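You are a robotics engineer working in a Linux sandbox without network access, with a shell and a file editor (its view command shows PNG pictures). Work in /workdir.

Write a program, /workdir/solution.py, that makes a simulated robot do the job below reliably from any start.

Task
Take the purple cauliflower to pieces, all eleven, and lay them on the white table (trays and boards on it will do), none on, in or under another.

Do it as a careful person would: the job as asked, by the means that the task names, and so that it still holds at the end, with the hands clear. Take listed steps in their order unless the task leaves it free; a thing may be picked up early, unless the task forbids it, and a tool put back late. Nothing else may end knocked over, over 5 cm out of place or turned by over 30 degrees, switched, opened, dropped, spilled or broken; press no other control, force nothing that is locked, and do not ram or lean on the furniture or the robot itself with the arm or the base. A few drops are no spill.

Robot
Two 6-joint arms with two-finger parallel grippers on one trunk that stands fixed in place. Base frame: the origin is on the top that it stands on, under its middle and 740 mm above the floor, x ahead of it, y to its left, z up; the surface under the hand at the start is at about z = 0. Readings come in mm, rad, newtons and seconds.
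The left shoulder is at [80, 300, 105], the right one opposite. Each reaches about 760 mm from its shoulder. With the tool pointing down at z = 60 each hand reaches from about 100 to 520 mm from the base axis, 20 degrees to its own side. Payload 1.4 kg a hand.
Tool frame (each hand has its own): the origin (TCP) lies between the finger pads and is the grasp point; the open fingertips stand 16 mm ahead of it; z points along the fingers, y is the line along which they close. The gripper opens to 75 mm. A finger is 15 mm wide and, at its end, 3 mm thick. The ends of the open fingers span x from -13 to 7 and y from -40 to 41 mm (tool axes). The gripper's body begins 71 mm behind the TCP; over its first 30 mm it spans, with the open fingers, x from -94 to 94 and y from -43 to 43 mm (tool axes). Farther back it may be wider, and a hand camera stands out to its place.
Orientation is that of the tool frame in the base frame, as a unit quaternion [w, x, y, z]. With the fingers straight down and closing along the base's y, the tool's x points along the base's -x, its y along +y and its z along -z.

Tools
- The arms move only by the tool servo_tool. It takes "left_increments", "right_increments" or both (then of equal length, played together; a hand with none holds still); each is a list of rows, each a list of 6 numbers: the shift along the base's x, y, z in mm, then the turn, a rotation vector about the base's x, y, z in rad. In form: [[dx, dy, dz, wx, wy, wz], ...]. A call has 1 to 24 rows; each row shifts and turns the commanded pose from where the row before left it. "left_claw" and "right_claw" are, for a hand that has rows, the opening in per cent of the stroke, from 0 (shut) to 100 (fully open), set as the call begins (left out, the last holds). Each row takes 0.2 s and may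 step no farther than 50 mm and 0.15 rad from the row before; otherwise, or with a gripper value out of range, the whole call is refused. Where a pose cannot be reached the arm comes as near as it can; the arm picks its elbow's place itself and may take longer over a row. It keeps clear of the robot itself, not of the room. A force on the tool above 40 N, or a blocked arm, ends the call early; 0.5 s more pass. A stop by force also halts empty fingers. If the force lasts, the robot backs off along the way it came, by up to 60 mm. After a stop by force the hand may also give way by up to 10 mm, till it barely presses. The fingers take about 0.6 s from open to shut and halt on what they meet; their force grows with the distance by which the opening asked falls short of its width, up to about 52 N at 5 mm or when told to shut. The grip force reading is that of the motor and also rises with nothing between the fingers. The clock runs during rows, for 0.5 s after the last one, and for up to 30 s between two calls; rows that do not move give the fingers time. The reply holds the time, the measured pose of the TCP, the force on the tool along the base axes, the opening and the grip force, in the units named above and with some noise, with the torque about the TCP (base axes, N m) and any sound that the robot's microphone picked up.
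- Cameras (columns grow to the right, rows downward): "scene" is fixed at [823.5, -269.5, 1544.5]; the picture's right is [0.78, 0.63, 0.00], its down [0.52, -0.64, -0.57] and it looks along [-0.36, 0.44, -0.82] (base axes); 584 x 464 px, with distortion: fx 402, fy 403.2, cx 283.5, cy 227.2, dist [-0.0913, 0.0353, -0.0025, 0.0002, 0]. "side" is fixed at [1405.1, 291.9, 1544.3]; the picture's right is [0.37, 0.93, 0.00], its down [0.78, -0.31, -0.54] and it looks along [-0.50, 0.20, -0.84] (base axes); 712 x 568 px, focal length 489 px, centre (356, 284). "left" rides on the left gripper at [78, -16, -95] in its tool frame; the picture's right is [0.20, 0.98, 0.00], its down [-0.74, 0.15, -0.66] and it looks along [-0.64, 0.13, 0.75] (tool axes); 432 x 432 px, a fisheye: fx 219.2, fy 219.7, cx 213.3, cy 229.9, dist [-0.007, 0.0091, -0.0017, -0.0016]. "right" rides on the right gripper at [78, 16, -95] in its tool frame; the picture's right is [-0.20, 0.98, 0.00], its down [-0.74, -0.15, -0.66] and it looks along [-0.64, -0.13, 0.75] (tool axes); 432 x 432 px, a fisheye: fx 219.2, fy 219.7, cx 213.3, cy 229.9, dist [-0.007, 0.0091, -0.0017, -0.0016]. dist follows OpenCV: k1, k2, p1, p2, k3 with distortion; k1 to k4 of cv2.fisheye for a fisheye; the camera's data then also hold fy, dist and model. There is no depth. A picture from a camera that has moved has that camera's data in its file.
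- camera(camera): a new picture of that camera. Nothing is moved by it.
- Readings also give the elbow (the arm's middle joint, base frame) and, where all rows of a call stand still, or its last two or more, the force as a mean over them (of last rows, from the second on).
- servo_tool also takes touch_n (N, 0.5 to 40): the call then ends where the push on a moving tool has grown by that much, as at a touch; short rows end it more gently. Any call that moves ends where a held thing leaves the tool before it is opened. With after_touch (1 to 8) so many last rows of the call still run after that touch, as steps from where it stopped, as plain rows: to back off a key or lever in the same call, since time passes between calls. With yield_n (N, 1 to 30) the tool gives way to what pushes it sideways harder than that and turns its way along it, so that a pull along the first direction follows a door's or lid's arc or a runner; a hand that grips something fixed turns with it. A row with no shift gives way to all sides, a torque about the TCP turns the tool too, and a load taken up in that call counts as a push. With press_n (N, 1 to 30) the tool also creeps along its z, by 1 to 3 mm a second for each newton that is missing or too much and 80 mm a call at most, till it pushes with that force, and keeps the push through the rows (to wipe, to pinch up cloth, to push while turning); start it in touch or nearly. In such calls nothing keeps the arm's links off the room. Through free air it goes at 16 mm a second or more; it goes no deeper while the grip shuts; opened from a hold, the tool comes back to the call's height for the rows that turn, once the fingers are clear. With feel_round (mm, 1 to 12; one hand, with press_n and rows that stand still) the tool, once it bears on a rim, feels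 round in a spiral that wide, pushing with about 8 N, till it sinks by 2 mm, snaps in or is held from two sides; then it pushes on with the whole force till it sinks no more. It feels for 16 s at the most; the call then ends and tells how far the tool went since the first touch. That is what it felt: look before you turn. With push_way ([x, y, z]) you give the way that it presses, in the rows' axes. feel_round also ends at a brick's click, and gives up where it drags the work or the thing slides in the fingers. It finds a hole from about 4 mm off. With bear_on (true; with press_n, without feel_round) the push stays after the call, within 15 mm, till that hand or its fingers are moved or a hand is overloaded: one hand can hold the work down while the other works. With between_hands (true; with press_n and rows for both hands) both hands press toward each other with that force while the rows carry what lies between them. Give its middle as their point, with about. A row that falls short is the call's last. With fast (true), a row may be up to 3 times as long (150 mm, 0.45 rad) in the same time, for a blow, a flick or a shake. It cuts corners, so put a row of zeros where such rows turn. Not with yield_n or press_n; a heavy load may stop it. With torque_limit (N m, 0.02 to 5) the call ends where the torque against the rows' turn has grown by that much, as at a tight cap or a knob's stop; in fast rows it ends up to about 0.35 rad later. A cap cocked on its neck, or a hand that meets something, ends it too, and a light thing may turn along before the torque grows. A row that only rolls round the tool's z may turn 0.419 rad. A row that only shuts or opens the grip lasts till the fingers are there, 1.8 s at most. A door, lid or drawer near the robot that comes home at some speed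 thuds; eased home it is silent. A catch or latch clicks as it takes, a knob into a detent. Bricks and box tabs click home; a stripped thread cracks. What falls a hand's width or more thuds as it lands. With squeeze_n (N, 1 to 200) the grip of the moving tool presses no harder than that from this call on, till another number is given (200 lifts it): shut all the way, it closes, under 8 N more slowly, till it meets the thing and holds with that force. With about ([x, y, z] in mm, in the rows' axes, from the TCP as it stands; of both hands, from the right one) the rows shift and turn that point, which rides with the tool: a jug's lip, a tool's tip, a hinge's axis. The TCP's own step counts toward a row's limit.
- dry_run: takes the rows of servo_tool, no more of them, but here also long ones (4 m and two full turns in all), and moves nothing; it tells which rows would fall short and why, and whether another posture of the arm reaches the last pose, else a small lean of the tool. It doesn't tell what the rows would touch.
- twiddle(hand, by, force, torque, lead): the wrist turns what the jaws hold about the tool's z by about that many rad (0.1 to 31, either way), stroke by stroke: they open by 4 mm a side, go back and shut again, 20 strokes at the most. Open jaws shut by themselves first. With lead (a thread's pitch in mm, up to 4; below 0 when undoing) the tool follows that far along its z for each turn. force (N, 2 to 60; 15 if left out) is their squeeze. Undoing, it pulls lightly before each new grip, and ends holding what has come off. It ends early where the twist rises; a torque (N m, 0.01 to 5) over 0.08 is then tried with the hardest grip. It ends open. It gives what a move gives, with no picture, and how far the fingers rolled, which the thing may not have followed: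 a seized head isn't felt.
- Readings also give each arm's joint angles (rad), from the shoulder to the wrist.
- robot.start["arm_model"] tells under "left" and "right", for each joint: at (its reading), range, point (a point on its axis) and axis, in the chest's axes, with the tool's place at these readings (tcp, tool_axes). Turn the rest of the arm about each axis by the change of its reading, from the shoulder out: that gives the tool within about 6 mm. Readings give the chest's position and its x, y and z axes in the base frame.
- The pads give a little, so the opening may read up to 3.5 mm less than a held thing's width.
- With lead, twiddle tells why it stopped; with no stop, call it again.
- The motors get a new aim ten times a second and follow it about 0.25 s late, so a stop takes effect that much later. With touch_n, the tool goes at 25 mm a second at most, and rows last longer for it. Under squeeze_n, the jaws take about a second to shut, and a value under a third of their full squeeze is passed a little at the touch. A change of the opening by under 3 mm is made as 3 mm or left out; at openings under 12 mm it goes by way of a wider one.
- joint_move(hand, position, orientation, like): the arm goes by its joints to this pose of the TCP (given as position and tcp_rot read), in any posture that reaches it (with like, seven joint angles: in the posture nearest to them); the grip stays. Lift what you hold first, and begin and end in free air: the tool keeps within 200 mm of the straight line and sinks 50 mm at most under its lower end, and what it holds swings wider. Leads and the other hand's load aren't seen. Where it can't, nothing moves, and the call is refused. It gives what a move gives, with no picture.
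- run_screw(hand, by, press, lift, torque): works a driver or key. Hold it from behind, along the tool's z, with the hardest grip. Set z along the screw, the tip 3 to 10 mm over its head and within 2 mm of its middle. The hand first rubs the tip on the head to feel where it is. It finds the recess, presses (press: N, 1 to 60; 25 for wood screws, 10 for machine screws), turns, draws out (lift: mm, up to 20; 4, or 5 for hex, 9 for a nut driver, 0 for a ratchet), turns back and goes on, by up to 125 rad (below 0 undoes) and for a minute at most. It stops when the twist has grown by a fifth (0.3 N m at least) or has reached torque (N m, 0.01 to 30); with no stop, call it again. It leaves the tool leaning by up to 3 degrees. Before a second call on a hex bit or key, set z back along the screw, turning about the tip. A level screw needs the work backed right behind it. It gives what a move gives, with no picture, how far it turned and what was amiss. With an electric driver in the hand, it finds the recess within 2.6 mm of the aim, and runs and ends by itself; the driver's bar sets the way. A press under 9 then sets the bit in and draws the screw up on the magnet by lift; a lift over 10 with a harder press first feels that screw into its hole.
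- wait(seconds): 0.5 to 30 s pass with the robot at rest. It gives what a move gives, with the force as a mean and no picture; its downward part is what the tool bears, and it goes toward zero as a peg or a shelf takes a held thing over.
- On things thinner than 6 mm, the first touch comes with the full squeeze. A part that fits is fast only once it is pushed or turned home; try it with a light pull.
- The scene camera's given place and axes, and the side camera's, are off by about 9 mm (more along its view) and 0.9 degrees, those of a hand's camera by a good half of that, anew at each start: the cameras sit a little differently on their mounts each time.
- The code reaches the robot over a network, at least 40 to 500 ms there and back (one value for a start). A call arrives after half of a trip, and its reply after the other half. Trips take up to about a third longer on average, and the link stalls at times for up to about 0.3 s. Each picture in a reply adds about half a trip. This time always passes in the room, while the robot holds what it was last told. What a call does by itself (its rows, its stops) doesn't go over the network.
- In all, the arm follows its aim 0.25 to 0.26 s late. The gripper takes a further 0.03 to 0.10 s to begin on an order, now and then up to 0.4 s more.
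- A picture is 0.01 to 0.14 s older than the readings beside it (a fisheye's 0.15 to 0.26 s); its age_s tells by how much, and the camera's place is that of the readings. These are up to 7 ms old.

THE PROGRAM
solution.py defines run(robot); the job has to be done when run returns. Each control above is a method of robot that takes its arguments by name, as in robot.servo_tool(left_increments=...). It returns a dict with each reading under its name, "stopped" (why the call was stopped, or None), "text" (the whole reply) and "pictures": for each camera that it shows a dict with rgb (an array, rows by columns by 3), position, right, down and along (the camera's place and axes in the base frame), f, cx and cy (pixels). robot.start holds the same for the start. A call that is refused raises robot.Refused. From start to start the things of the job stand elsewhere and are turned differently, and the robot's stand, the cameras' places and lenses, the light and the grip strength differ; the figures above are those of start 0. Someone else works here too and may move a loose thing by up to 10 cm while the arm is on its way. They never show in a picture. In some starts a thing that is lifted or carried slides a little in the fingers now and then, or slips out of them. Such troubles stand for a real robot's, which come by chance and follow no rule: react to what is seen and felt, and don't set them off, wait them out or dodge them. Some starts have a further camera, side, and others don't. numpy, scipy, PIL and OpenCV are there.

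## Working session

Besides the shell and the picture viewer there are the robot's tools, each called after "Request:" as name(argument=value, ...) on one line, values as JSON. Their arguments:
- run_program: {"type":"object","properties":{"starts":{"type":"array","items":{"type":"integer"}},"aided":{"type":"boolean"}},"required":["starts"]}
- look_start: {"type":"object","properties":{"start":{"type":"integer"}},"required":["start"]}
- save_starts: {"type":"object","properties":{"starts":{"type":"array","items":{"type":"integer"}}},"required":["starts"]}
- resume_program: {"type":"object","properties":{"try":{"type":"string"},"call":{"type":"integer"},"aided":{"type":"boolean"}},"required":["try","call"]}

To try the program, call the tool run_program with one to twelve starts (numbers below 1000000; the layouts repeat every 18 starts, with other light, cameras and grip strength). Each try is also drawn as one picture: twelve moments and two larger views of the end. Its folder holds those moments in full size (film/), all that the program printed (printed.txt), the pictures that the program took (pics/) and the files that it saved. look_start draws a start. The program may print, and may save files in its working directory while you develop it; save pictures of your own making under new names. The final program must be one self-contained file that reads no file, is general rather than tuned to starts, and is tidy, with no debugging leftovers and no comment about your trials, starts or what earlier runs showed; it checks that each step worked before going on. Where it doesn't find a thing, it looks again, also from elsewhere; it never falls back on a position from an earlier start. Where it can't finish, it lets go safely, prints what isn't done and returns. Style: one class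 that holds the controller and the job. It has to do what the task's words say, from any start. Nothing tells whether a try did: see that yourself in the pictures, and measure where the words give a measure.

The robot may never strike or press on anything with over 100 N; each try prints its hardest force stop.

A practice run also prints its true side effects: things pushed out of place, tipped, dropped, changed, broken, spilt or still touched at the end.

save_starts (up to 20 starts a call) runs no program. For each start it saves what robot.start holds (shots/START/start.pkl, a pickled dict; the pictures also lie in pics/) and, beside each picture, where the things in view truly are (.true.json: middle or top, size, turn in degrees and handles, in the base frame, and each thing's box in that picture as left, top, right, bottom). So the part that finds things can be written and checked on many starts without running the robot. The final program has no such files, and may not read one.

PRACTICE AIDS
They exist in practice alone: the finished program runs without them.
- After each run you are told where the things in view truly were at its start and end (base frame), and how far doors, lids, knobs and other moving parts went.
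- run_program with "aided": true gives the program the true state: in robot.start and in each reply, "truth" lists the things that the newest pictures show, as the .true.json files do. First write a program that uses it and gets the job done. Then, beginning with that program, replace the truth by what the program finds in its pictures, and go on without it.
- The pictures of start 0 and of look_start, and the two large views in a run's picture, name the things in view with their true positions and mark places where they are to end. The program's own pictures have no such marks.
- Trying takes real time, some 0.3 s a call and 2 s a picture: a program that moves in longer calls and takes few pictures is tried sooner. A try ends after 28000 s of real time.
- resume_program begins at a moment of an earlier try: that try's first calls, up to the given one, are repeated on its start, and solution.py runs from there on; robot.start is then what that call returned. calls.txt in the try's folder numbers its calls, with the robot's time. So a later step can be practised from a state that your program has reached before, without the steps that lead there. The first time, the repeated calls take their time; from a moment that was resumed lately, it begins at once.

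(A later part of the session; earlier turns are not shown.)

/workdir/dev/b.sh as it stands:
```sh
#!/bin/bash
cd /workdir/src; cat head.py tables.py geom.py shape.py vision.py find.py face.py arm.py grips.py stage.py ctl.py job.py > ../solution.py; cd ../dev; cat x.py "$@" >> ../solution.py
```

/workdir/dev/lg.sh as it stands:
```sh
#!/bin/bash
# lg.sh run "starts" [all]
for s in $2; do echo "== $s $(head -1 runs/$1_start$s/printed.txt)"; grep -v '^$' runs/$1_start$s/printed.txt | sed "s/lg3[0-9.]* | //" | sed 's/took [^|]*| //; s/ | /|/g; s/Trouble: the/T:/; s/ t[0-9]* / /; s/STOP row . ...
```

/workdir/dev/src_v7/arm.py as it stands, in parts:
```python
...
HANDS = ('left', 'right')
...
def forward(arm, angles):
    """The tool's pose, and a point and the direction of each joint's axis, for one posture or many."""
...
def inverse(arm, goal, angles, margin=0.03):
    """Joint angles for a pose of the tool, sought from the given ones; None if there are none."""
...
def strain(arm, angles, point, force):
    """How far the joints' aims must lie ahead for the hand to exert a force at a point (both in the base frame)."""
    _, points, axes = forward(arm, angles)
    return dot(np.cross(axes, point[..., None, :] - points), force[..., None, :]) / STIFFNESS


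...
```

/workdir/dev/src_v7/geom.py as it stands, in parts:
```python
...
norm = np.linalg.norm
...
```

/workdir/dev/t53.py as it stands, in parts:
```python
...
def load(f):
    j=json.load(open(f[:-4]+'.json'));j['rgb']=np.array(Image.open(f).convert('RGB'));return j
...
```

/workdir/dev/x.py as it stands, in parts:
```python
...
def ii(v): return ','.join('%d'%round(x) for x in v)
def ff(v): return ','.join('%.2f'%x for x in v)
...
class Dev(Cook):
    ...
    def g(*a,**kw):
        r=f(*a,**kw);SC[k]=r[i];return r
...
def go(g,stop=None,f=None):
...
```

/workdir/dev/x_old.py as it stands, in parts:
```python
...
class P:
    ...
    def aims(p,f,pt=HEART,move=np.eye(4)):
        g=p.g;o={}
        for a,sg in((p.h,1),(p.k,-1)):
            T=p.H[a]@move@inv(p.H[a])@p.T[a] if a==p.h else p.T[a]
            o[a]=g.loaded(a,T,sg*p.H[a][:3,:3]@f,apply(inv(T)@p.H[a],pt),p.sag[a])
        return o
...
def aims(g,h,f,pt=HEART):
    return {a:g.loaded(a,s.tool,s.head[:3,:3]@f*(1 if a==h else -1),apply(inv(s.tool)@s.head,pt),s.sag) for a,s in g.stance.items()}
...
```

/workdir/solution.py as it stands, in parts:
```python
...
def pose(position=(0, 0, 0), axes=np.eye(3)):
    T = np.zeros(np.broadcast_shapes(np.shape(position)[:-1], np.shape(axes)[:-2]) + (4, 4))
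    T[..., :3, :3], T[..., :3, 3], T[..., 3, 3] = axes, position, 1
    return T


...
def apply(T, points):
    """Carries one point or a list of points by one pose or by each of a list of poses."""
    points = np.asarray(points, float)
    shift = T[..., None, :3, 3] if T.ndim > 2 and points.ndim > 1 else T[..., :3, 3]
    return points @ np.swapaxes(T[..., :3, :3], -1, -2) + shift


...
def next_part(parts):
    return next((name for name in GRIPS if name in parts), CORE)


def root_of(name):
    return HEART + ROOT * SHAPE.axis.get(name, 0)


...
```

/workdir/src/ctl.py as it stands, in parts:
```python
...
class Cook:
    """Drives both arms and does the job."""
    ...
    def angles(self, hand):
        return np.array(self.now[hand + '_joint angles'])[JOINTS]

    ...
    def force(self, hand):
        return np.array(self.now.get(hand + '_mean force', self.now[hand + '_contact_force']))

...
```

```bash
cd /workdir; W=330 bash dev/lg.sh 153 "128" all
```

```text
== 128 key d219
key d219
new 236,2|new 194,-19|new 248,-4|new 255,58|
@8 ABCDEFGHIJK: new 195,7|id l 195,7,30 True 0.67 195,-32,13 yaw114 up 0.01,0.01,1.00|r0.66 25,15,3 7° |cal 4,0,-1,-2,2,0 -2,1,0,4,1,0 mount 5:2,1,4 4:0,1,5|
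@16 ABCDEFGHIJK: Dl f0.4 s1 c0|25,-35,70/21,0,77 g32|w10 22,-30,68 g32|w12 18,-23,66 g34|w12 8,-18,66 g35|w13 -2,-14,65 g35|w14 -13,-10,64 g34|<pop>|w16 -16,0,62 g32|l0.49 6,14,-44 4° |lay 460,240|
@52 ABCEFGHIJK: Gr f0.4 s-1 c1|-14,-12,68/11,-12,75 g23|g20|r0.43 0,-2,0 4° |
@70 ABCEFGHIJK: r0.43 -1,-8,-5 2° |st1 351,-34,100 up1.0|Kl f0.0 s1|18,-15,-1/18,-15,40 g38|g37|hold 0.61 1,-2,1 0,0,-1° g37.2|
@90 ABCEFGHIJK: hold 0.64 1,-2,0 0,-1,-2° g37.2|st5 412,18,192 up0.3|Gr f0.0 s1|-16,-18,67/10,-18,73 g24|g21|<pop>|+F23 (21:18) g21,37|lay 494,-257|
@125 ABCEFHIJK: hold 0.62 -1,-2,1 -1,-3,-2° g37.0|st5 340,75,121 up0.4|Br f0.0 s-1|67,-11,36/46,-13,59 g29|w12 63,-5,28 g30|w12 59,2,24 g30|w12 57,9,23 g30|w13 54,14,22 g29|w14 51,16,20 g28|g27|-(26:26) g26,36|T: floret does not come off
<pop>|
@166 ABCEFHIJK: INSPECT|l0.76 8,5,2 16° |HOLD 0.76 4,0,1 -7,12,0° g36.2|st0 317,-4,91 up0.9|0.57|
@172 ABCEFHIJK: hold 0.75 5,0,1 -8,12,0° g36.2|st9 204,24,217 up0.9|Br f1.8 s-1|72,-15,40/49,-17,65 g31|w12 68,3,37 g30|g26|+F10 (8:11) wig g26,36|new 443,159|lay 388,-219|
@200 ACEFHIJK: hold 0.68 5,0,1 -8,13,0° g36.2|st12 412,45,146 up0.5|Ir f0.0 s1|-29,-16,20/0,-16,33 g28|g24|<pop>|+F19 (17:16) g21,36|new 478,-202|lay 545,-160|
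@231 ACEFHJK: hold 0.64 4,0,1 -8,12,0° g36.0|st14 437,-97,209 up0.6|Jr f6.4 s-1|-17,-36,4/-18,-36,42 g35|g36|BLOCKEDr|pull False F22 (20:22) g35,36|T: floret does not come off
@260 ACEFHJK: INSPECT|HOLD 0.55 5,1,0 -10,12,0° g36.0|st0 322,-2,79 up1.0|0.56|
@266 ACEFHJK: hold 0.59 5,1,1 -10,12,0° g36.0|st15 440,-93,197 up0.5|Jr f6.4 s-1|-18,-37,4/-19,-37,42 g35|g35|LEFTr|<pop, thud, thud>|LEFTr|+F24 (22:22) g0,36|T: floret slipped out of the fingers
@298 ACEFHJK: INSPECT|HOLD 0.54 1,2,2 -11,10,3° g35.5|st0 331,0,85 up1.0|0.57|
@303 ACEFHJK: hold 0.67 2,1,1 -12,10,2° g35.5|st19 408,-98,234 up0.7|Jr f6.4 s-1|CENSUS ACEFHK|T: head is not as it was
@313 ACEFHK: INSPECT|HOLD 0.53 2,2,0 -11,10,1° g35.3|st0 318,-7,91 up1.0|0.52|
@319 ACEFHK: hold 0.62 2,2,1 -12,10,2° g35.3|st2 345,49,140 up1.0|Hr f1.1 s1|-4,-45,7/-5,-46,49 g39|g38|SECURE|hold 0.52 0,-2,-2 -1,0,1° g36.7|st8 305,16,187 up0.4|Hr f0.0 s1|-7,-43,4/-6,-43,49 g42|g38|BLOCKEDr|pull False F17 (14:13) g38,36|T: floret does not come off
@379 ACEFHK: INSPECT|hold 0.49 -1,0,-1 -4,0,0° g36.0|st0 328,4,88 up0.9|0.54|
@385 ACEFHK: hold 0.64 -1,-1,-1 -4,1,0° g36.0|st9 309,6,193 up0.4|Hr f0.0 s1|-3,-45,5/-3,-45,49 g41|g38|BLOCKEDr|pull False F17 (14:13) g38,36|T: floret does not come off
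@416 ACEFHK: INSPECT|hold 0.48 -2,0,0 -4,1,-2° g35.8|st0 325,-5,91 up0.9|0.53|
@421 ACEFHK: hold 0.62 -1,0,0 -5,1,-1° g35.8|st2 317,56,197 up0.9|Hr f0.0 s1|-6,-41,4/-6,-41,47 g41|g38|SECURE|hold 0.57 3,-2,-3 -1,0,1° g36.7|st9 315,19,170 up0.4|Hr f0.0 s1|-6,-41,5/-6,-42,47 g39|g38|BLOCKEDr|pull False F19 (17:16) g38,36|T: floret does not come off
@483 ACEFHK: INSPECT|hold 0.53 2,-1,0 -5,1,3° g36.5|st0 321,2,84 up0.9|0.52|
@489 ACEFHK: hold 0.64 2,-2,-2 -3,1,0° g36.5|st9 308,30,182 up0.4|Hr f0.0 s1|-4,-43,5/-4,-43,48 g39|g37|BLOCKEDr|pull False F17 (14:14) g37,36|T: floret does not come off
@518 ACEFHK: INSPECT|hold 0.52 2,0,-1 -5,1,1° g36.5|st0 325,3,90 up0.9|0.51|
@523 ACEFHK: hold 0.65 2,-1,-1 -4,1,0° g36.5|st10 316,10,198 up0.4|Hr f0.0 s1|-6,-44,5/-6,-44,47 g39|g38|BLOCKEDr|pull False F19 (17:17) g38,36|T: floret does not come off
@553 ACEFHK: INSPECT|hold 0.53 2,0,-1 -5,1,0° g36.2|st0 319,-2,93 up0.9|0.54|
@558 ACEFHK: hold 0.62 2,-1,-1 -5,2,0° g36.2|st5 329,41,214 up0.9|Hr f0.0 s1|-2,-46,4/-2,-46,48 g42|g38|SECURE|hold 0.55 0,-2,-3 -1,0,0° g36.7|st11 298,20,189 up0.4|Hr f0.0 s1|-4,-44,3/-4,-44,47 g41|g38|BLOCKEDr|pull False F19 (17:17) g38,36|T: floret does not come off
@622 ACEFHK: INSPECT|hold 0.52 0,-1,-2 -5,0,1° g36.2|st0 318,1,84 up0.9|0.55|
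@628 ACEFHK: hold 0.66 -1,-1,-2 -4,0,0° g36.2|st9 292,24,187 up0.4|Hr f0.0 s1|-6,-43,6/-7,-43,47 g39|g37|BLOCKEDr|pull False F14 (8:6) g37,36|T: floret does not come off
@652 ACEFHK: INSPECT|hold 0.49 0,0,-2 -5,1,0° g36.0|st0 320,0,91 up0.9|0.51|
@658 ACEFHK: hold 0.63 -1,-1,-1 -4,1,-1° g36.0|st11 312,21,177 up0.2|Hr f1.1 s1|-3,-46,5/-4,-45,49 g41|g37|<pop>|+F21 (19:19) g37,36|lay 283,-214|
@690 ACEFK: hold 0.52 1,0,-2 -5,2,-1° g36.0|st5 265,70,185 up0.6|Er f0.4 s1|6,-48,39/35,-26,46 g34|g30|<pop>|+F19 (15:12) g29,36|new 482,-150|lay 416,-112|
@717 ACFK: hold 0.75 -1,0,-1 -6,2,-1° g35.8|st12 276,19,288 up0.9|Fr f3.5 s-1|r0.39!|r0.41!|17,-47,2/17,-47,35 g30|g28|BLOCKEDr|pull False F19 (17:16) g28,36|T: floret does not come off
@744 ACFK: INSPECT|hold 0.67 0,0,-1 -7,1,-2° g35.5|st0 319,8,82 up1.0|0.67|
@750 ACFK: hold 0.59 0,0,-1 -6,2,-3° g35.5|st10 238,51,257 up0.5|Fr f1.8 s1|22,-46,3/21,-46,39 g32|g29|BLOCKEDr|pull False F17 (14:15) g29,36|T: floret does not come off
@777 ACFK: INSPECT|hold 0.52 0,1,-1 -8,2,-2° g35.5|st0 326,8,90 up1.0|0.71|
@783 ACFK: hold 0.67 0,1,-1 -7,2,-2° g35.5|st11 246,49,247 up0.5|Fr f1.8 s1|23,-48,4/23,-48,38 g31|g29|SECURE|l0.50 -7,1,0 6° |hold 0.59 3,0,-4 0,1,1° g36.7|BLOCKEDr|pull False F17 (14:15) g29,37|T: floret does not come off
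@823 ACFK: INSPECT|HOLD 0.57 4,0,-5 -2,2,1° g36.7|st0 313,-2,89 up0.9|0.64|
@828 ACFK: hold 0.66 4,-1,-5 -5,2,2° g36.7|st10 278,31,249 up0.5|Fr f1.8 s1|20,-46,4/20,-46,38 g31|g29|BLOCKEDr|pull False F14 (8:5) g29,36|T: floret does not come off
@856 ACFK: INSPECT|HOLD 0.59 4,0,-4 -4,2,1° g36.5|st0 319,4,93 up0.9|0.70|
@861 ACFK: hold 0.62 4,-1,-5 -4,2,1° g36.5|st13 288,23,255 up0.9|Fr f6.1 s-1|22,-47,5/21,-47,41 g32|g28|<pop>|+F23 (21:19) g29,36|lay 524,-55|
@893 ACK: hold 0.53 5,-1,-5 -6,2,2° g36.5|st7 433,-32,128 up0.1|Cr f0.4 s1|43,-36,2/43,-37,37 g32|g30|<pop>|+F21 (19:19) g30,36|lay 352,-39|
@926 AK: hold 0.66 4,-1,-5 -6,3,1° g36.2|st5 317,36,111 up0.3|Ar f0.0 s1|53,-20,3/53,-20,31 g25|g24|<pop>|+F23 (21:18) g24,36|lay 247,-53|
@959 K: INSPECT|HOLD 0.84 4,0,-4 -7,4,0° g36.2|st0 317,14,95 up0.9|0.00|
@965 K: 
@966 K: lay 327,245|SURVEY|9|10|
END @979 cpu201 K
```

```bash
cd /workdir; ls runs/153_start133/pics | tail -5; ls runs/153_start137/pics | tail -5; ls runs/153_start137/film; python3 - <<'E'
import cv2,glob,numpy as np
rows=[]
for s in (133,137):
    f=sorted(glob.glob(f'runs/153_start{s}/pics/*.png'))[-2:]
    ims=[cv2.resize(cv2.imread(x),(500,500)) for x in f]
    film=cv2.imread(f'runs/153_start{s}/film.png');h=film.shape[0]
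    ims.append(cv2.resize(film[600:,60:580],(650,500)))
    rows.append(np.hstack(ims))
cv2.imwrite('tmp/v.png',np.vstack(rows))
E
grep -n "blocked" runs/153_start128/calls.txt | cut -c1-330 | head -14
```

```text
466_left.png
475_right.json
475_right.png
477_right.json
477_right.png
454_left.png
463_right.json
463_right.png
465_right.json
465_right.png
00_0s.png
01_42s.png
02_65s.png
03_107s.png
04_152s.png
05_216s.png
06_279s.png
07_388s.png
08_538s.png
09_703s.png
10_785s.png
11_885s.png
```

View /workdir/tmp/v.png

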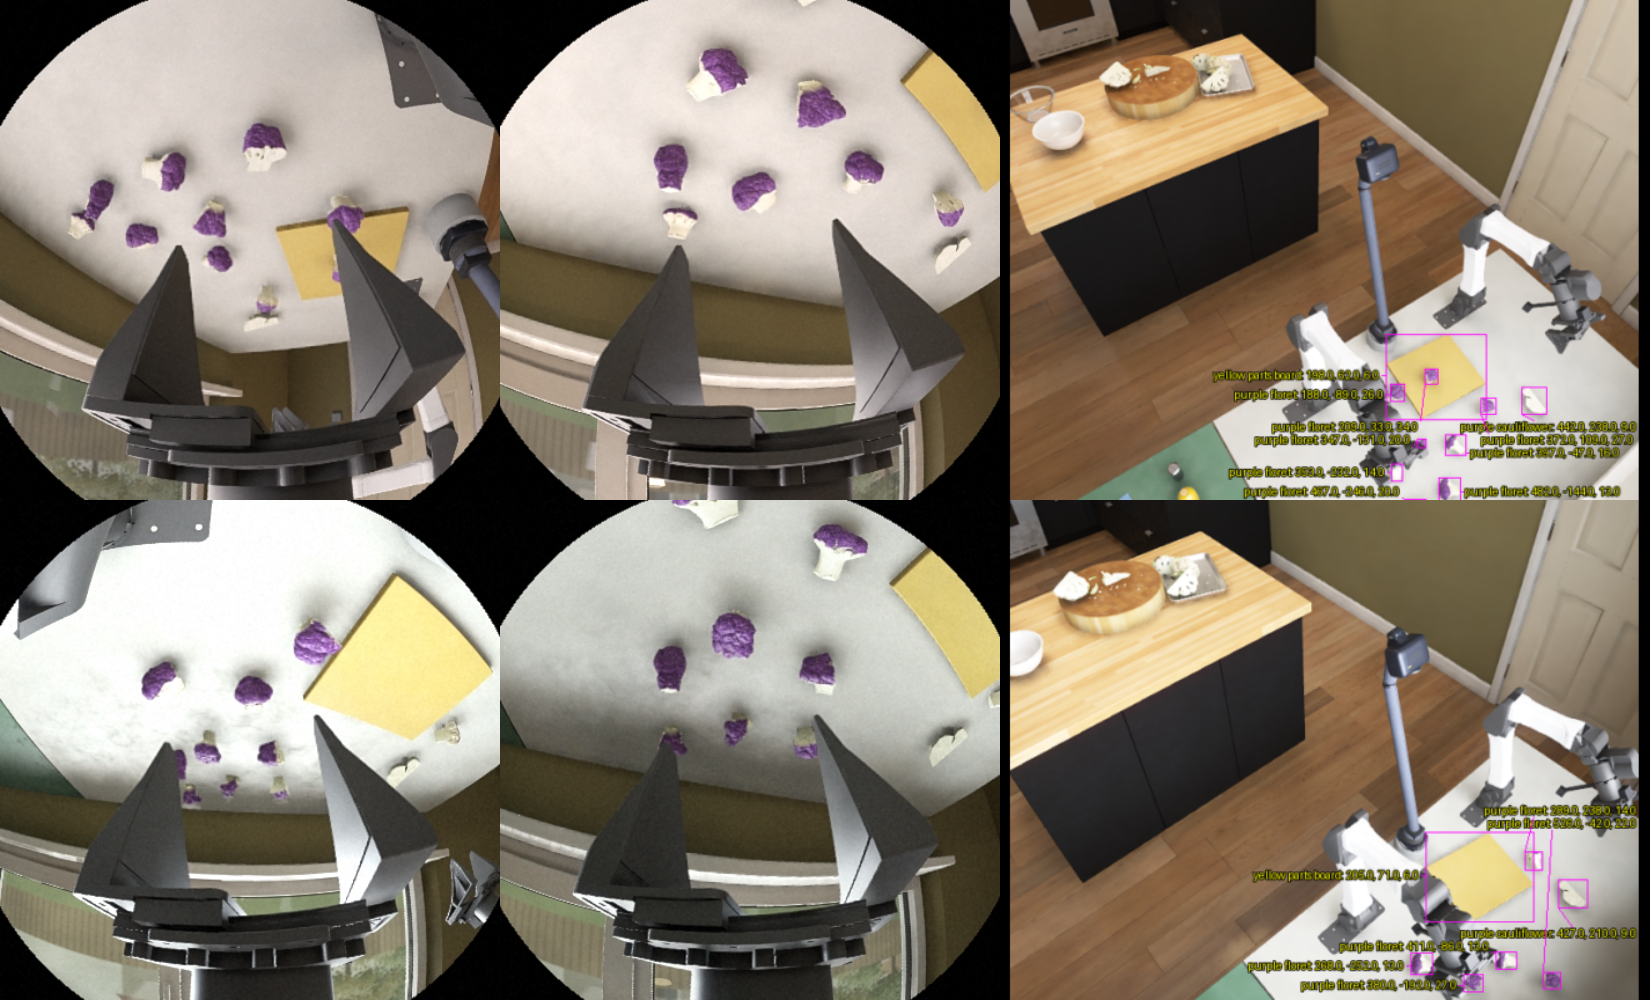

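```bash
cd /workdir; grep -o "STOP[^|]*" runs/153_start128/printed.txt | sort | uniq -c; sed -n 405,420p runs/153_start128/calls.txt | cut -c1-260; python3 - <<'E'
import pickle,numpy as np,sys
exec(open('solution.py').read().split('import pickle,time')[0])
np.set_printoptions(suppress=True,precision=2,linewidth=200)
for key,ns in (('d219',((385,416),(489,518),(658,690),(750,777),(828,856))),('d4523',((245,279),)),('d4799',((250,285),))):
  F=pickle.load(open(f'tmp/b153/f_{key}.pkl','rb'))
  for a,b in ns:
    r=[r for r in F if a<r['n']<b and r['h']=='right' and r['carrier']]
    r=[x for x in r if x['k'].get('count') is None][-1]
    print(key,r['n'],r['parts'],'qR',r['q']['right'],'qL',r['q']['left'],'sag',r['sag']['right'])
st=pickle.load(open('dev/st/d219_385.pkl','rb'));print(st['arm']['right'].limits)
E
```

```text
      1 STOP row 1 (right hand): held thing left tool 
     12 STOP row 4 (right hand): arm was blocked 
      1 STOP row 4 (right hand): held thing left tool 
405 980.2 s servo_tool
406 981.8 s servo_tool
407 983.9 s servo_tool
408 985.6 s servo_tool
409 987.3 s servo_tool
410 989.4 s servo_tool
411 991.1 s servo_tool
412 993.0 s servo_tool
413 996.3 s servo_tool
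414 998.2 s servo_tool
415 1004.0 s servo_tool
416 1005.4 s servo_tool
417 1005.8 s camera
418 1013.3 s servo_tool
419 1014.6 s servo_tool
420 1020.4 s servo_tool
d219 397 ACEFHK qR [ 0.45 -0.5   2.71 -0.82  0.69 -0.27] qL [0.34 0.21 1.86 0.76 0.47 1.61] sag [ 0.02  0.   -0.02 -0.01  0.01  0.02]
d219 501 ACEFHK qR [ 0.52 -0.38  2.73 -0.99  0.72 -0.29] qL [0.28 0.14 1.98 0.7  0.48 1.58] sag [ 0.02  0.02 -0.02 -0.02  0.01  0.  ]
d219 669 ACEFHK qR [ 0.46 -0.34  2.43 -0.32  0.6  -0.42] qL [0.28 0.15 2.03 0.65 0.47 1.83] sag [ 0.01  0.01 -0.02 -0.02  0.    0.02]
d219 762 ACFK qR [ 0.67 -0.54  2.72 -0.94  0.7  -0.36] qL [ 0.29 -0.29  2.12  0.78  0.53  1.73] sag [-0.    0.02 -0.01 -0.02  0.03  0.02]
d219 840 ACFK qR [ 0.58 -0.5   2.76 -1.03  0.76 -0.39] qL [ 0.3  -0.04  1.89  0.85  0.48  1.51] sag [ 0.01  0.01 -0.02 -0.02  0.    0.01]
d4523 257 ACEFHK qR [ 0.47 -0.3   2.67 -0.84  0.67 -0.39] qL [0.35 0.08 2.11 0.37 0.5  1.73] sag [ 0.01  0.03 -0.02 -0.04  0.    0.02]
d4799 258 ACEFHK qR [ 0.42 -0.18  2.71 -1.1   0.59 -0.25] qL [0.32 0.07 2.1  0.45 0.52 1.78] sag [-0.    0.02 -0.02 -0.04 -0.   -0.  ]
[[-2.58 -1.54  0.03 -1.54  0.03 -2.06]
 [ 3.02  2.06  3.05  1.54  3.11  2.06]]
```

```bash
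cd /workdir; cat src/arm.py | sed -n 1,110p; python3 - <<'E'
import pickle,numpy as np,sys
exec(open('solution.py').read().split('import pickle,time')[0])
np.set_printoptions(suppress=True,precision=2,linewidth=200)
import glob
for key,ns in (('d219',((319,379),(385,416),(489,518),(628,652),(658,690),(717,744),(750,777),(828,856),(861,893))),('d4523',((245,279),)),('d4799',((250,285),))):
  F=pickle.load(open(f'tmp/b153/f_{key}.pkl','rb'))
  st=pickle.load(open(sorted(glob.glob(f'dev/st/{key}_*.pkl'))[-1],'rb'))
  for a,b in ns:
    r=[r for r in F if a<r['n']<b and r['h']=='right' and r['carrier']]
    r=[x for x in r if x['k'].get('count') is None][-1]
    name=next_part(r['parts']);H=r['new'];arm=st['arm']['right']
    T=r['tool']@pose(10*Z);q=inverse(arm,T,r['q']['right'])
    d=strain(arm,q[None],apply(H,root_of(name))[None],(H[:3,:3]@Z*17)[None])[0]
    J=forward(arm,q)[1];J2=forward(arm,q+d)[1]
    print(key,r['n'],name,'q',q,'d17',d,'elbow',J[2].round(),'wrist',J[3].round(),J[4].round(),'->',J2[3].round(),J2[4].round())
E
```

```text
# ---------------------------------------------------------------- the arms

HANDS = ('left', 'right')
OTHER = dict(left='right', right='left')
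JOINTS = [0, 1, 3, 4, 5, 6]
STIFFNESS = np.array([80e3, 80e3, 80e3, 10e3, 10e3, 10e3])  # N mm for each rad that a joint is off its aim
FRICTION = np.array([6, 14, 15, 14, 10, 10]) / 1000  # rad by which a moving joint trails its aim
TIP = np.array([2.0, 0, 16])
FLIP = pose(axes=rot(np.pi * Z))
POLE = np.array([10.0, 0])


def elbow_room(points):
    """How far points lie inside the space over the table that is free of walls, and from the robot's pole."""
    return np.min([700 - points[..., 0], 425 - np.abs(points[..., 1]), points[..., 0] + 190,
                   norm(points[..., :2] - POLE, axis=-1) - 55], 0).min(-1)


def make_arm(model, chest):
    axes = unit(np.array(model['axis'])[JOINTS]) @ chest[:3, :3].T
    points = apply(chest, np.array(model['point'])[JOINTS])
    tool = chest @ pose(model['tcp'], square(np.array(model['tool_axes']).T))
    wrist = points[5] + axes[5] * dot(points[4] - points[5], axes[5])
    arm = SimpleNamespace(
        home=np.array(model['at'])[JOINTS], limits=np.array(model['range'])[JOINTS].T, axes=axes, points=points, tool=tool,
        cross=np.array([np.cross(np.eye(3), axis) for axis in axes]), wrist=apply(inv(tool), wrist),
        lengths=norm(np.diff(np.vstack([points[1:4], wrist]), axis=0), axis=1))
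    arm.zero = bearings(arm, tool)[0]
    arm.signs = np.sign(np.diag(bearings(arm, forward(arm, arm.home + 0.1 * np.eye(6))[0])[0] - arm.zero))
    return arm


def forward(arm, angles):
    """The tool's pose, and a point and the direction of each joint's axis, for one posture or many."""
    change = (angles - arm.home)[..., None, None]
    turns = np.eye(3) + np.sin(change) * arm.cross + (1 - np.cos(change)) * (arm.cross @ arm.cross)
    R, shift, points, axes = np.eye(3), 0, np.empty(angles.shape + (3,)), np.empty(angles.shape + (3,))
    for i in range(6):
        points[..., i, :], axes[..., i, :] = R @ arm.points[i] + shift, R @ arm.axes[i]
        R = R @ turns[..., i, :, :]
        shift = points[..., i, :] - R @ arm.points[i]
    return pose(shift, R) @ arm.tool, points, axes


def joint_errors(arms, pairs, levels):
    """How far each joint of both arms stands off its reading, going by sightings of the head.

    The two sightings of a pair show it in one place, and those in levels show it upright on the board."""
    def misses(x):
        def seen(sight):
            return forward(arms[sight.hand], sight.angles + x.reshape(2, 6)[HANDS.index(sight.hand)])[0] @ sight.head
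        found = [x / 0.04]
        for A, B in (map(seen, pair) for pair in pairs):
            found += [(apply(A, [15, -20, 20]) - apply(B, [15, -20, 20])) / 5, rotvec(A @ inv(B)) / 0.035]
        for A in map(seen, levels):
            found += [(apply(A, [20, -30, 0]) - BOARD)[2:] / 4, A[:2, 2] / 0.02]
        return np.concatenate(found)

    return dict(zip(HANDS, least_squares(misses, np.zeros(12), loss='soft_l1', f_scale=2, x_scale=0.04).x.reshape(2, 6)))


def bearings(arm, T):
    """The six angles that a pose of the tool asks of an ideal arm, and how far the wrist is inside its reach."""
    wrist, z = apply(T, arm.wrist) - arm.points[0], T[..., :3, 2]
    ahead = unit(wrist * [1, 1, 0])
    aside = np.cross(Z, ahead)
    hand = unit(z - aside * dot(z, aside)[..., None])
    upper, fore, short = arm.lengths
    shoulder = arm.points[1] - arm.points[0]
    out = dot(wrist - short * hand, ahead) - norm(shoulder[:2])
    up = wrist[..., 2] - short * hand[..., 2] - shoulder[2]
    bend = np.arccos(np.clip((out ** 2 + up ** 2 - upper ** 2 - fore ** 2) / (2 * upper * fore), -1, 0.94))
    lift = np.arctan2(up, out) + np.arctan2(fore * np.sin(bend), upper + fore * np.cos(bend))
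    pitch = np.arctan2(dot(hand, ahead), -hand[..., 2]) - lift + bend
    hinge = np.cross(aside, hand)
    roll = np.arctan2(dot(T[..., :3, 1], hinge), dot(T[..., :3, 0], hinge))
    angles = [np.arctan2(ahead[..., 1], ahead[..., 0]), lift, bend, pitch, np.arcsin(dot(z, aside).clip(-1, 1)), roll]
    return np.stack(angles, -1), np.minimum(upper + fore - np.hypot(out, up), dot(wrist, ahead) - 100)


def posture(arm, T):
    """Rough joint angles for one pose or many, and how far inside their limits they lie."""
    angles, slack = bearings(arm, T)
    angles = arm.home + arm.signs * (angles - arm.zero)
    margin = np.minimum(angles - arm.limits[0], arm.limits[1] - angles) - [0, 0, 0, 0, 0.2, 0]
    return angles, np.minimum(margin.min(-1), (slack - 10) / 150)


def jacobian(T, points, axes):
    return np.vstack([np.cross(axes, T[:3, 3] - points).T, axes.T])


def inverse(arm, goal, angles, margin=0.03):
    """Joint angles for a pose of the tool, sought from the given ones; None if there are none."""
    scale = np.repeat([1.0, 200.0], 3)
    for _ in range(40):
        T, points, axes = forward(arm, angles)
        miss = np.r_[goal[:3, 3] - T[:3, 3], rotvec(goal[:3, :3] @ T[:3, :3].T)] * scale
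        if norm(miss) < 0.1:
            return angles
        J = jacobian(T, points, axes) * scale[:, None]
        step = np.linalg.solve(J.T @ J + 25 * np.eye(6), J.T @ miss)
        angles = np.clip(angles + step * min(1, 0.4 / np.abs(step).max()), arm.limits[0] + margin, arm.limits[1] - margin)
    return None


def strain(arm, angles, point, force):
    """How far the joints' aims must lie ahead for the hand to exert a force at a point (both in the base frame)."""
d219 363 H q [ 0.51 -0.42  2.68 -0.84  0.72 -0.32] d17 [-0.07 -0.01 -0.06 -0.18  0.31 -0.09] elbow [ -16. -337.  348.] wrist [ 186. -238.  233.] [ 251. -206.  275.] -> [ 194. -245.  248.] [ 249. -222.  307.]
d219 397 H q [ 0.48 -0.47  2.69 -0.84  0.73 -0.27] d17 [-0.07 -0.01 -0.05 -0.17  0.32 -0.09] elbow [ -26. -339.  343.] wrist [ 182. -245.  236.] [ 247. -215.  280.] -> [ 189. -252.  249.] [ 245. -231.  308.]
d219 501 H q [ 0.55 -0.34  2.71 -1.    0.76 -0.3 ] d17 [-0.07 -0.02 -0.06 -0.18  0.32 -0.09] elbow [   3. -331.  355.] wrist [ 189. -230.  217.] [ 251. -197.  263.] -> [ 198. -237.  232.] [ 250. -214.  293.]
d219 640 H q [ 0.57 -0.47  2.71 -0.85  0.78 -0.31] d17 [-0.07 -0.01 -0.06 -0.18  0.31 -0.09] elbow [ -23. -347.  343.] wrist [ 174. -235.  231.] [ 236. -200.  275.] -> [ 182. -241.  246.] [ 234. -216.  306.]
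d219 669 H q [ 0.49 -0.32  2.42 -0.35  0.64 -0.41] d17 [-0.07 -0.   -0.05 -0.2   0.3  -0.08] elbow [   7. -324.  357.] wrist [ 225. -224.  278.] [ 300. -189.  293.] -> [ 233. -234.  289.] [ 304. -207.  325.]
d219 727 F q [ 0.5  -0.36  2.01  0.09  0.68  1.05] d17 [ 0.03 -0.07 -0.08 -0.22 -0.17  0.09] elbow [  -2. -329.  354.] wrist [ 224. -223.  388.] [ 299. -187.  404.] -> [ 200. -229.  417.] [ 264. -197.  462.]
d219 762 F q [ 0.71 -0.51  2.69 -0.94  0.75 -0.38] d17 [-0.06 -0.02 -0.06 -0.19  0.31 -0.08] elbow [ -24. -364.  337.] wrist [ 161. -223.  241.] [ 213. -184.  295.] -> [ 168. -228.  257.] [ 208. -202.  326.]
d219 840 F q [ 0.61 -0.47  2.74 -1.03  0.8  -0.4 ] d17 [-0.06 -0.02 -0.06 -0.19  0.3  -0.06] elbow [ -21. -350.  343.] wrist [ 169. -232.  226.] [ 224. -199.  280.] -> [ 177. -238.  243.] [ 218. -216.  312.]
d219 871 F q [ 0.43 -0.28  2.21 -0.07  0.66  1.58] d17 [-0.01 -0.05 -0.08 -0.26 -0.    0.09] elbow [  15. -318.  360.] wrist [ 247. -226.  324.] [ 325. -196.  331.] -> [ 239. -232.  354.] [ 309. -206.  392.]
d4523 257 H q [ 0.5  -0.27  2.64 -0.85  0.7  -0.4 ] d17 [-0.07 -0.02 -0.06 -0.18  0.31 -0.09] elbow [  17. -323.  360.] wrist [ 204. -223.  224.] [ 269. -188.  263.] -> [ 214. -231.  239.] [ 270. -205.  295.]
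d4799 258 H q [ 0.44 -0.16  2.69 -1.09  0.62 -0.28] d17 [-0.07 -0.02 -0.06 -0.15  0.32 -0.1 ] elbow [  41. -310.  366.] wrist [ 211. -223.  200.] [ 272. -192.  249.] -> [ 223. -231.  214.] [ 274. -209.  276.]
```

```bash
cd /workdir; for d in runs/14[6-9]_start* runs/15[0-3]_start*; do n=$(grep -o "(right hand): arm was blocked[^|]*\|(left hand): arm was blocked[^|]*" $d/printed.txt | sort | uniq -c | tr '\n' ';' | sed 's/ hand): arm was blocked//g; s/  */ /g'); s=${d##*start}; [ -n "$n" ] && echo "$d L$((s%18)) $n"; done; python3 - <<'E'
import cv2,glob,numpy as np
fs=sorted(glob.glob('runs/153_start128/film/*.png'));print(fs)
ims=[cv2.imread(f) for f in fs[7:11]]
print(ims[0].shape)
ims=[cv2.resize(i[130:400,220:520],None,fx=2.4,fy=2.4,interpolation=cv2.INTER_CUBIC) for i in ims]
cv2.imwrite('tmp/v.png',np.vstack([np.hstack(ims[:2]),np.hstack(ims[2:])]))
E
```

```text
runs/147_start79 L7  1 (left ;
runs/149_start101 L11  1 (left ; 1 (right ;
runs/149_start94 L4  2 (left ;
runs/150_start102 L12  1 (left ;
runs/150_start110 L2  1 (right (hand on something outside) ;
runs/151_start116 L8  1 (left ;
runs/153_start128 L2  12 (right ;
runs/153_start135 L9  1 (left ;
['runs/153_start128/film/00_0s.png', 'runs/153_start128/film/01_67s.png', 'runs/153_start128/film/02_135s.png', 'runs/153_start128/film/03_221s.png', 'runs/153_start128/film/04_341s.png', 'runs/153_start128/film/05_538s.png', 'runs/153_start128/film/06_825s.png', 'runs/153_start128/film/07_1020s.png', 'runs/153_start128/film/08_1260s.png', 'runs/153_start128/film/09_1556s.png', 'runs/153_start128/film/10_2022s.png', 'runs/153_start128/film/11_2371s.png']
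(400, 640, 3)
```

View /workdir/tmp/v.png

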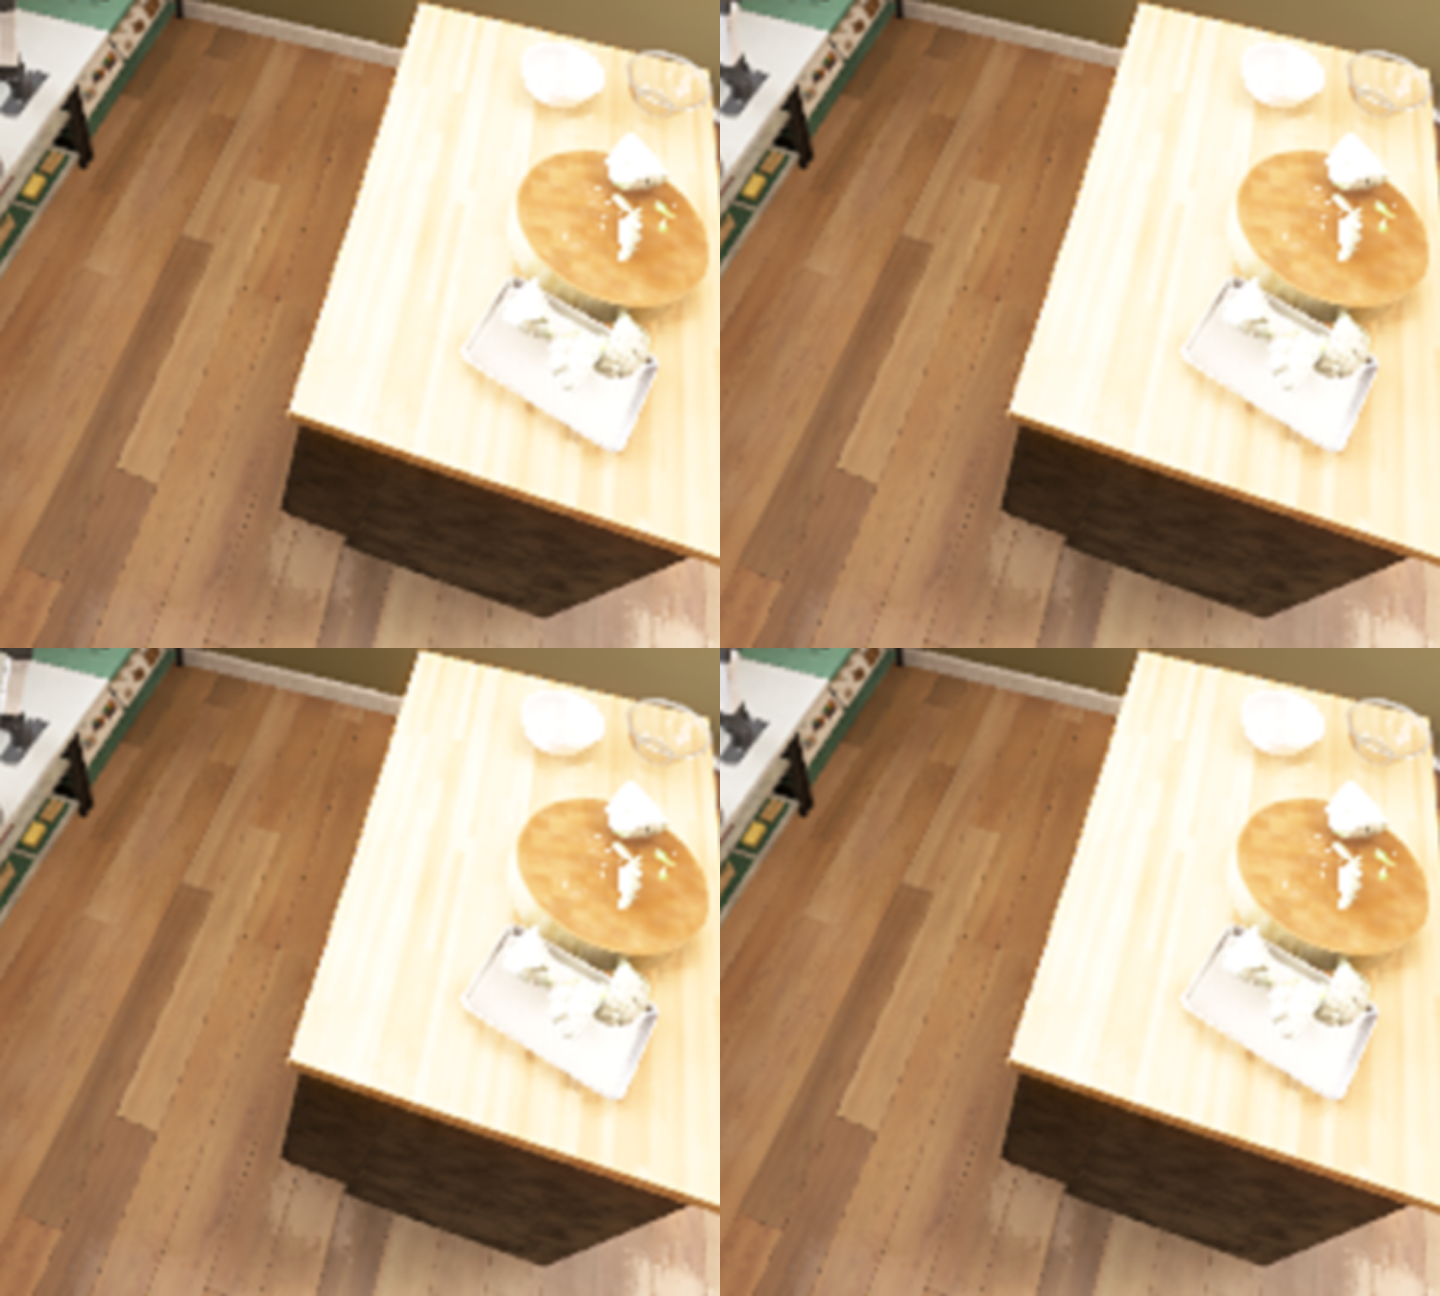

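```bash
cd /workdir; python3 - <<'E'
import cv2,glob,numpy as np
fs=sorted(glob.glob('runs/153_start128/film/*.png'))
ims=[cv2.imread(f) for f in (fs[7],fs[9])]
ims=[cv2.resize(i[90:340,40:300],None,fx=2.4,fy=2.4,interpolation=cv2.INTER_CUBIC) for i in ims]
cv2.imwrite('tmp/v.png',np.hstack(ims))
E
```

```text
(no output)
```

View /workdir/tmp/v.png

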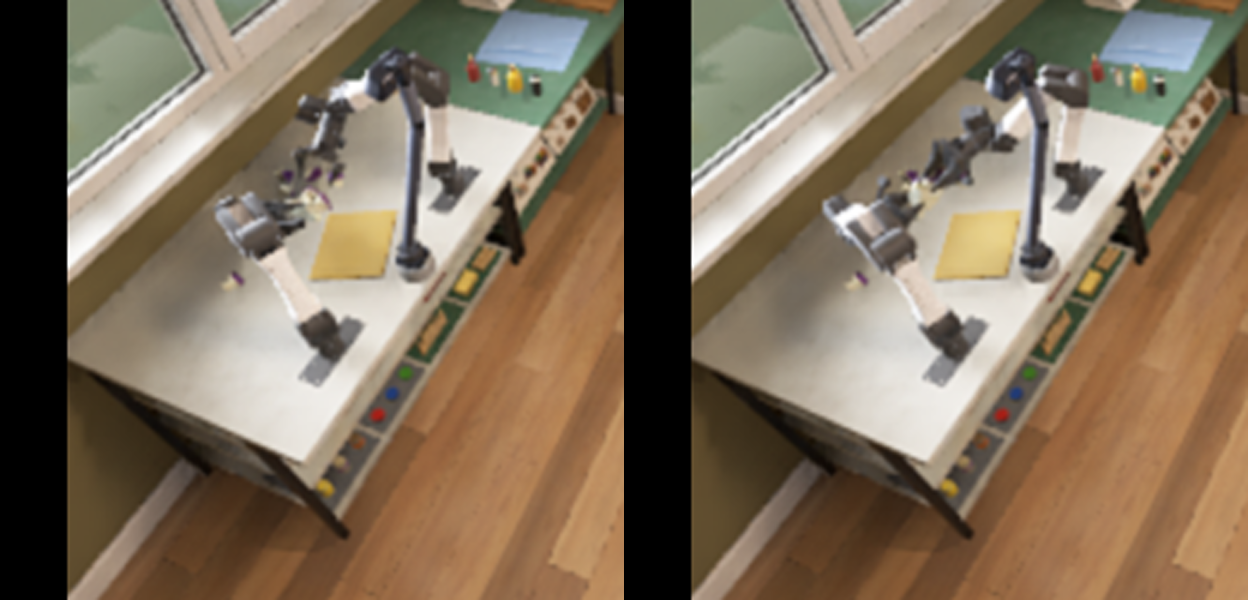

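```bash
cd /workdir; cat > dev/f4.py <<'E'
TAG='j'
def exert(s,h,f,pt,tools=None):
    qa={x:s.angles(x) for x in HANDS}
    play=s.play;aims={}
    def p2(paths,*a,**k):
        aims.update({x:inverse(s.arm[x],paths[x][-1],s.angles(x),-0.5) for x in paths});return play(paths,*a,**k)
    s.play=p2
    r=Cook.exert(s,h,f,pt,tools);del s.play
    s.forces=getattr(s,'forces',[(0,0,0)])[-1:]+[(norm(f),norm(s.force(h)),tools is not None)]
    print('\n F%.0f'%norm(f),*['%s q %s lag %s f %s'%(x[0],ff(s.angles(x)),ff(aims[x]-s.angles(x)),ii(s.force(x))) for x in HANDS],end=' ')
    if not r: print('\n',s.now['text'])
    return r
Dev.exert=exert
def run(robot):
    VERB[0]=1;g=Dev(robot,'d219_385');n=sum(g.failures.values())
    go(g,lambda s:sum(s.failures.values())>n or 'H' not in s.parts)
E
bash dev/b.sh f4.py
```

```text
(no output)
```

Request:
resume_program(try="runs/153_start128", call=385)

```text
start 128: the program ran to its end; ended at 1016 s after 36 calls; force stops 0; side effects: cf core is still touched; floret p5 is still touched; picture: runs/154_start128/film.png
truly, at the start (base frame, mm): white table top [345.0, -31.0, 0.0], turned 90.0 degrees; purple cauliflower middle [202.0, -36.0, 31.0], turned 114.0 degrees; purple floret middle [177.0, 21.0, 30.0], turned 114.0 degrees; purple floret middle [183.0, 11.0, 55.0], turned 114.0 degrees; purple floret middle [204.0, 20.0, 33.0], turned 114.0 degrees; purple floret middle [193.0, -13.0, 71.0], turned 114.0 degrees; purple floret middle [213.0, 0.0, 56.0], turned 114.0 degrees; purple floret middle [228.0, 3.0, 32.0], turned 114.0 degrees; purple floret middle [210.0, -35.0, 67.0], turned 114.0 degrees; purple floret middle [234.0, -23.0, 38.0], turned 114.0 degrees; purple floret middle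 [213.0, -52.0, 55.0], turned 114.0 degrees; purple floret middle [231.0, -44.0, 35.0], turned 114.0 degrees; yellow parts board middle [210.0, -9.0, 6.0], turned -66.0 degrees
truly, at the end (base frame, mm): white table top [345.0, -31.0, 0.0], turned 90.0 degrees; purple cauliflower middle [312.0, 24.0, 195.0], turned 23.0 degrees; purple floret middle [335.0, 34.0, 138.0], turned 23.0 degrees; purple floret middle [400.0, -197.0, 26.0], turned -58.0 degrees; purple floret middle [330.0, 8.0, 145.0], turned 23.0 degrees; purple floret middle [443.0, 226.0, 20.0], turned 172.0 degrees; purple floret middle [343.0, 0.0, 173.0], turned 23.0 degrees; purple floret middle [318.0, -11.0, 164.0], turned 23.0 degrees; purple floret middle [495.0, -197.0, 13.0], turned -13.0 degrees; purple floret middle [314.0, -11.0, 191.0], turned 23.0 degrees; purple floret middle [529.0, -118.0, 14.0], turned 171.0 degrees; purple floret middle [578.0, -166.0, 8.0], turned 13.0 degrees; yellow parts board middle [210.0, -9.0, 6.0], turned -66.0 degrees
truly, parts that move: window handle turns from 0 (shut) to 90 (open) degrees: 0 at the start, 0 to 0 on the way, 0 at the end
```

```bash
cd /workdir; grep -v '^$' runs/154_start128/printed.txt | cut -c1-420
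```

```text
key d219r
@385 t931 ACEFHK: hold 0.65 -1,-1,0 -4,1,0° g36.0 | st9 292,27,200 up0.4 | Hr f0.0 s1 | PINCH 50,41 | -4,-45,4/-4,-45,47 g41 | g38 | 
 F8 l q 0.30,0.11,1.95,0.79,0.46,1.59 lag 0.01,-0.03,0.02,0.02,-0.05,0.00 f 5,-1,0 r q 0.56,-0.49,2.66,-0.76,0.77,-0.33 lag 0.00,-0.00,-0.01,-0.09,0.13,-0.02 f -5,0,-1 
 F14 l q 0.30,0.11,1.96,0.79,0.46,1.59 lag 0.04,-0.03,0.04,0.07,-0.05,-0.03 f 14,0,2 r q 0.55,-0.47,2.66,-0.78,0.77,-0.33 lag -0.04,-0.00,-0.04,-0.15,0.23,-0.05 f -12,0,-4 
 F17 l q 0.29,0.11,1.98,0.77,0.46,1.59 lag 0.04,-0.03,0.05,0.12,-0.05,-0.06 f 17,-1,3 r q 0.55,-0.46,2.66,-0.79,0.77,-0.33 lag -0.06,0.00,-0.05,-0.18,0.27,-0.06 f -17,1,-5 STOP row 4 (right hand): arm was blocked | 
 F19 l q 0.29,0.11,1.98,0.74,0.46,1.62 lag 0.05,-0.02,0.06,0.17,-0.05,-0.11 f 18,-2,4 r q 0.56,-0.44,2.67,-0.81,0.76,-0.32 lag -0.08,-0.00,-0.06,-0.19,0.31,-0.08 f -19,2,-5 
 time: 999.7
left_position: [323.7, 45.2, 195.1]
left_tcp_rot: [-0.348, -0.453, 0.711, -0.409]
left_contact_force: [0.5, -3.6, -0.6]
left_mean force: [18.24, -1.5, 4.12]
left_moment: [-0.08, 0.02, 0.14]
left_finger_gap: 35.8
left_gripper_force: 41.7
left_joint angles: [0.29, 0.106, 0.0, 1.984, 0.738, 0.461, 1.618]
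left_elbow: [106.1, 285.9, 367.8]
right_position: [290.6, -25.9, 232.3]
right_tcp_rot: [0.664, -0.525, 0.412, 0.337]
right_contact_force: [-1.8, 4.2, 0.0]
right_mean force: [-18.71, 1.62, -5.36]
right_moment: [0.1, -0.02, -0.09]
right_finger_gap: 37.9
right_gripper_force: 18.8
right_joint angles: [0.555, -0.442, 0.0, 2.667, -0.812, 0.756, -0.321]
right_elbow: [-19.0, -348.9, 344.2]
left joints allow a turn about the tool's z of: [3.84, -0.349]
right joints allow a turn about the tool's z of: [2.269, -1.571]
chest position: [-0.1, 0.0, 105.0]
chest axes: [[1.0, 0.0, 0.0], [0.0, 1.0, 0.0], [0.0, 0.0, 1.0]]
stops so far: 3
stopped in row 4 (right hand): the arm was blocked; the commanded pose is now the measured one
pull False F19 (17:17) g38,36 | Trouble: the floret does not come off
@421 t1015 ACEFHK: 
END @421 t1015 cpu5 ACEFHK
```

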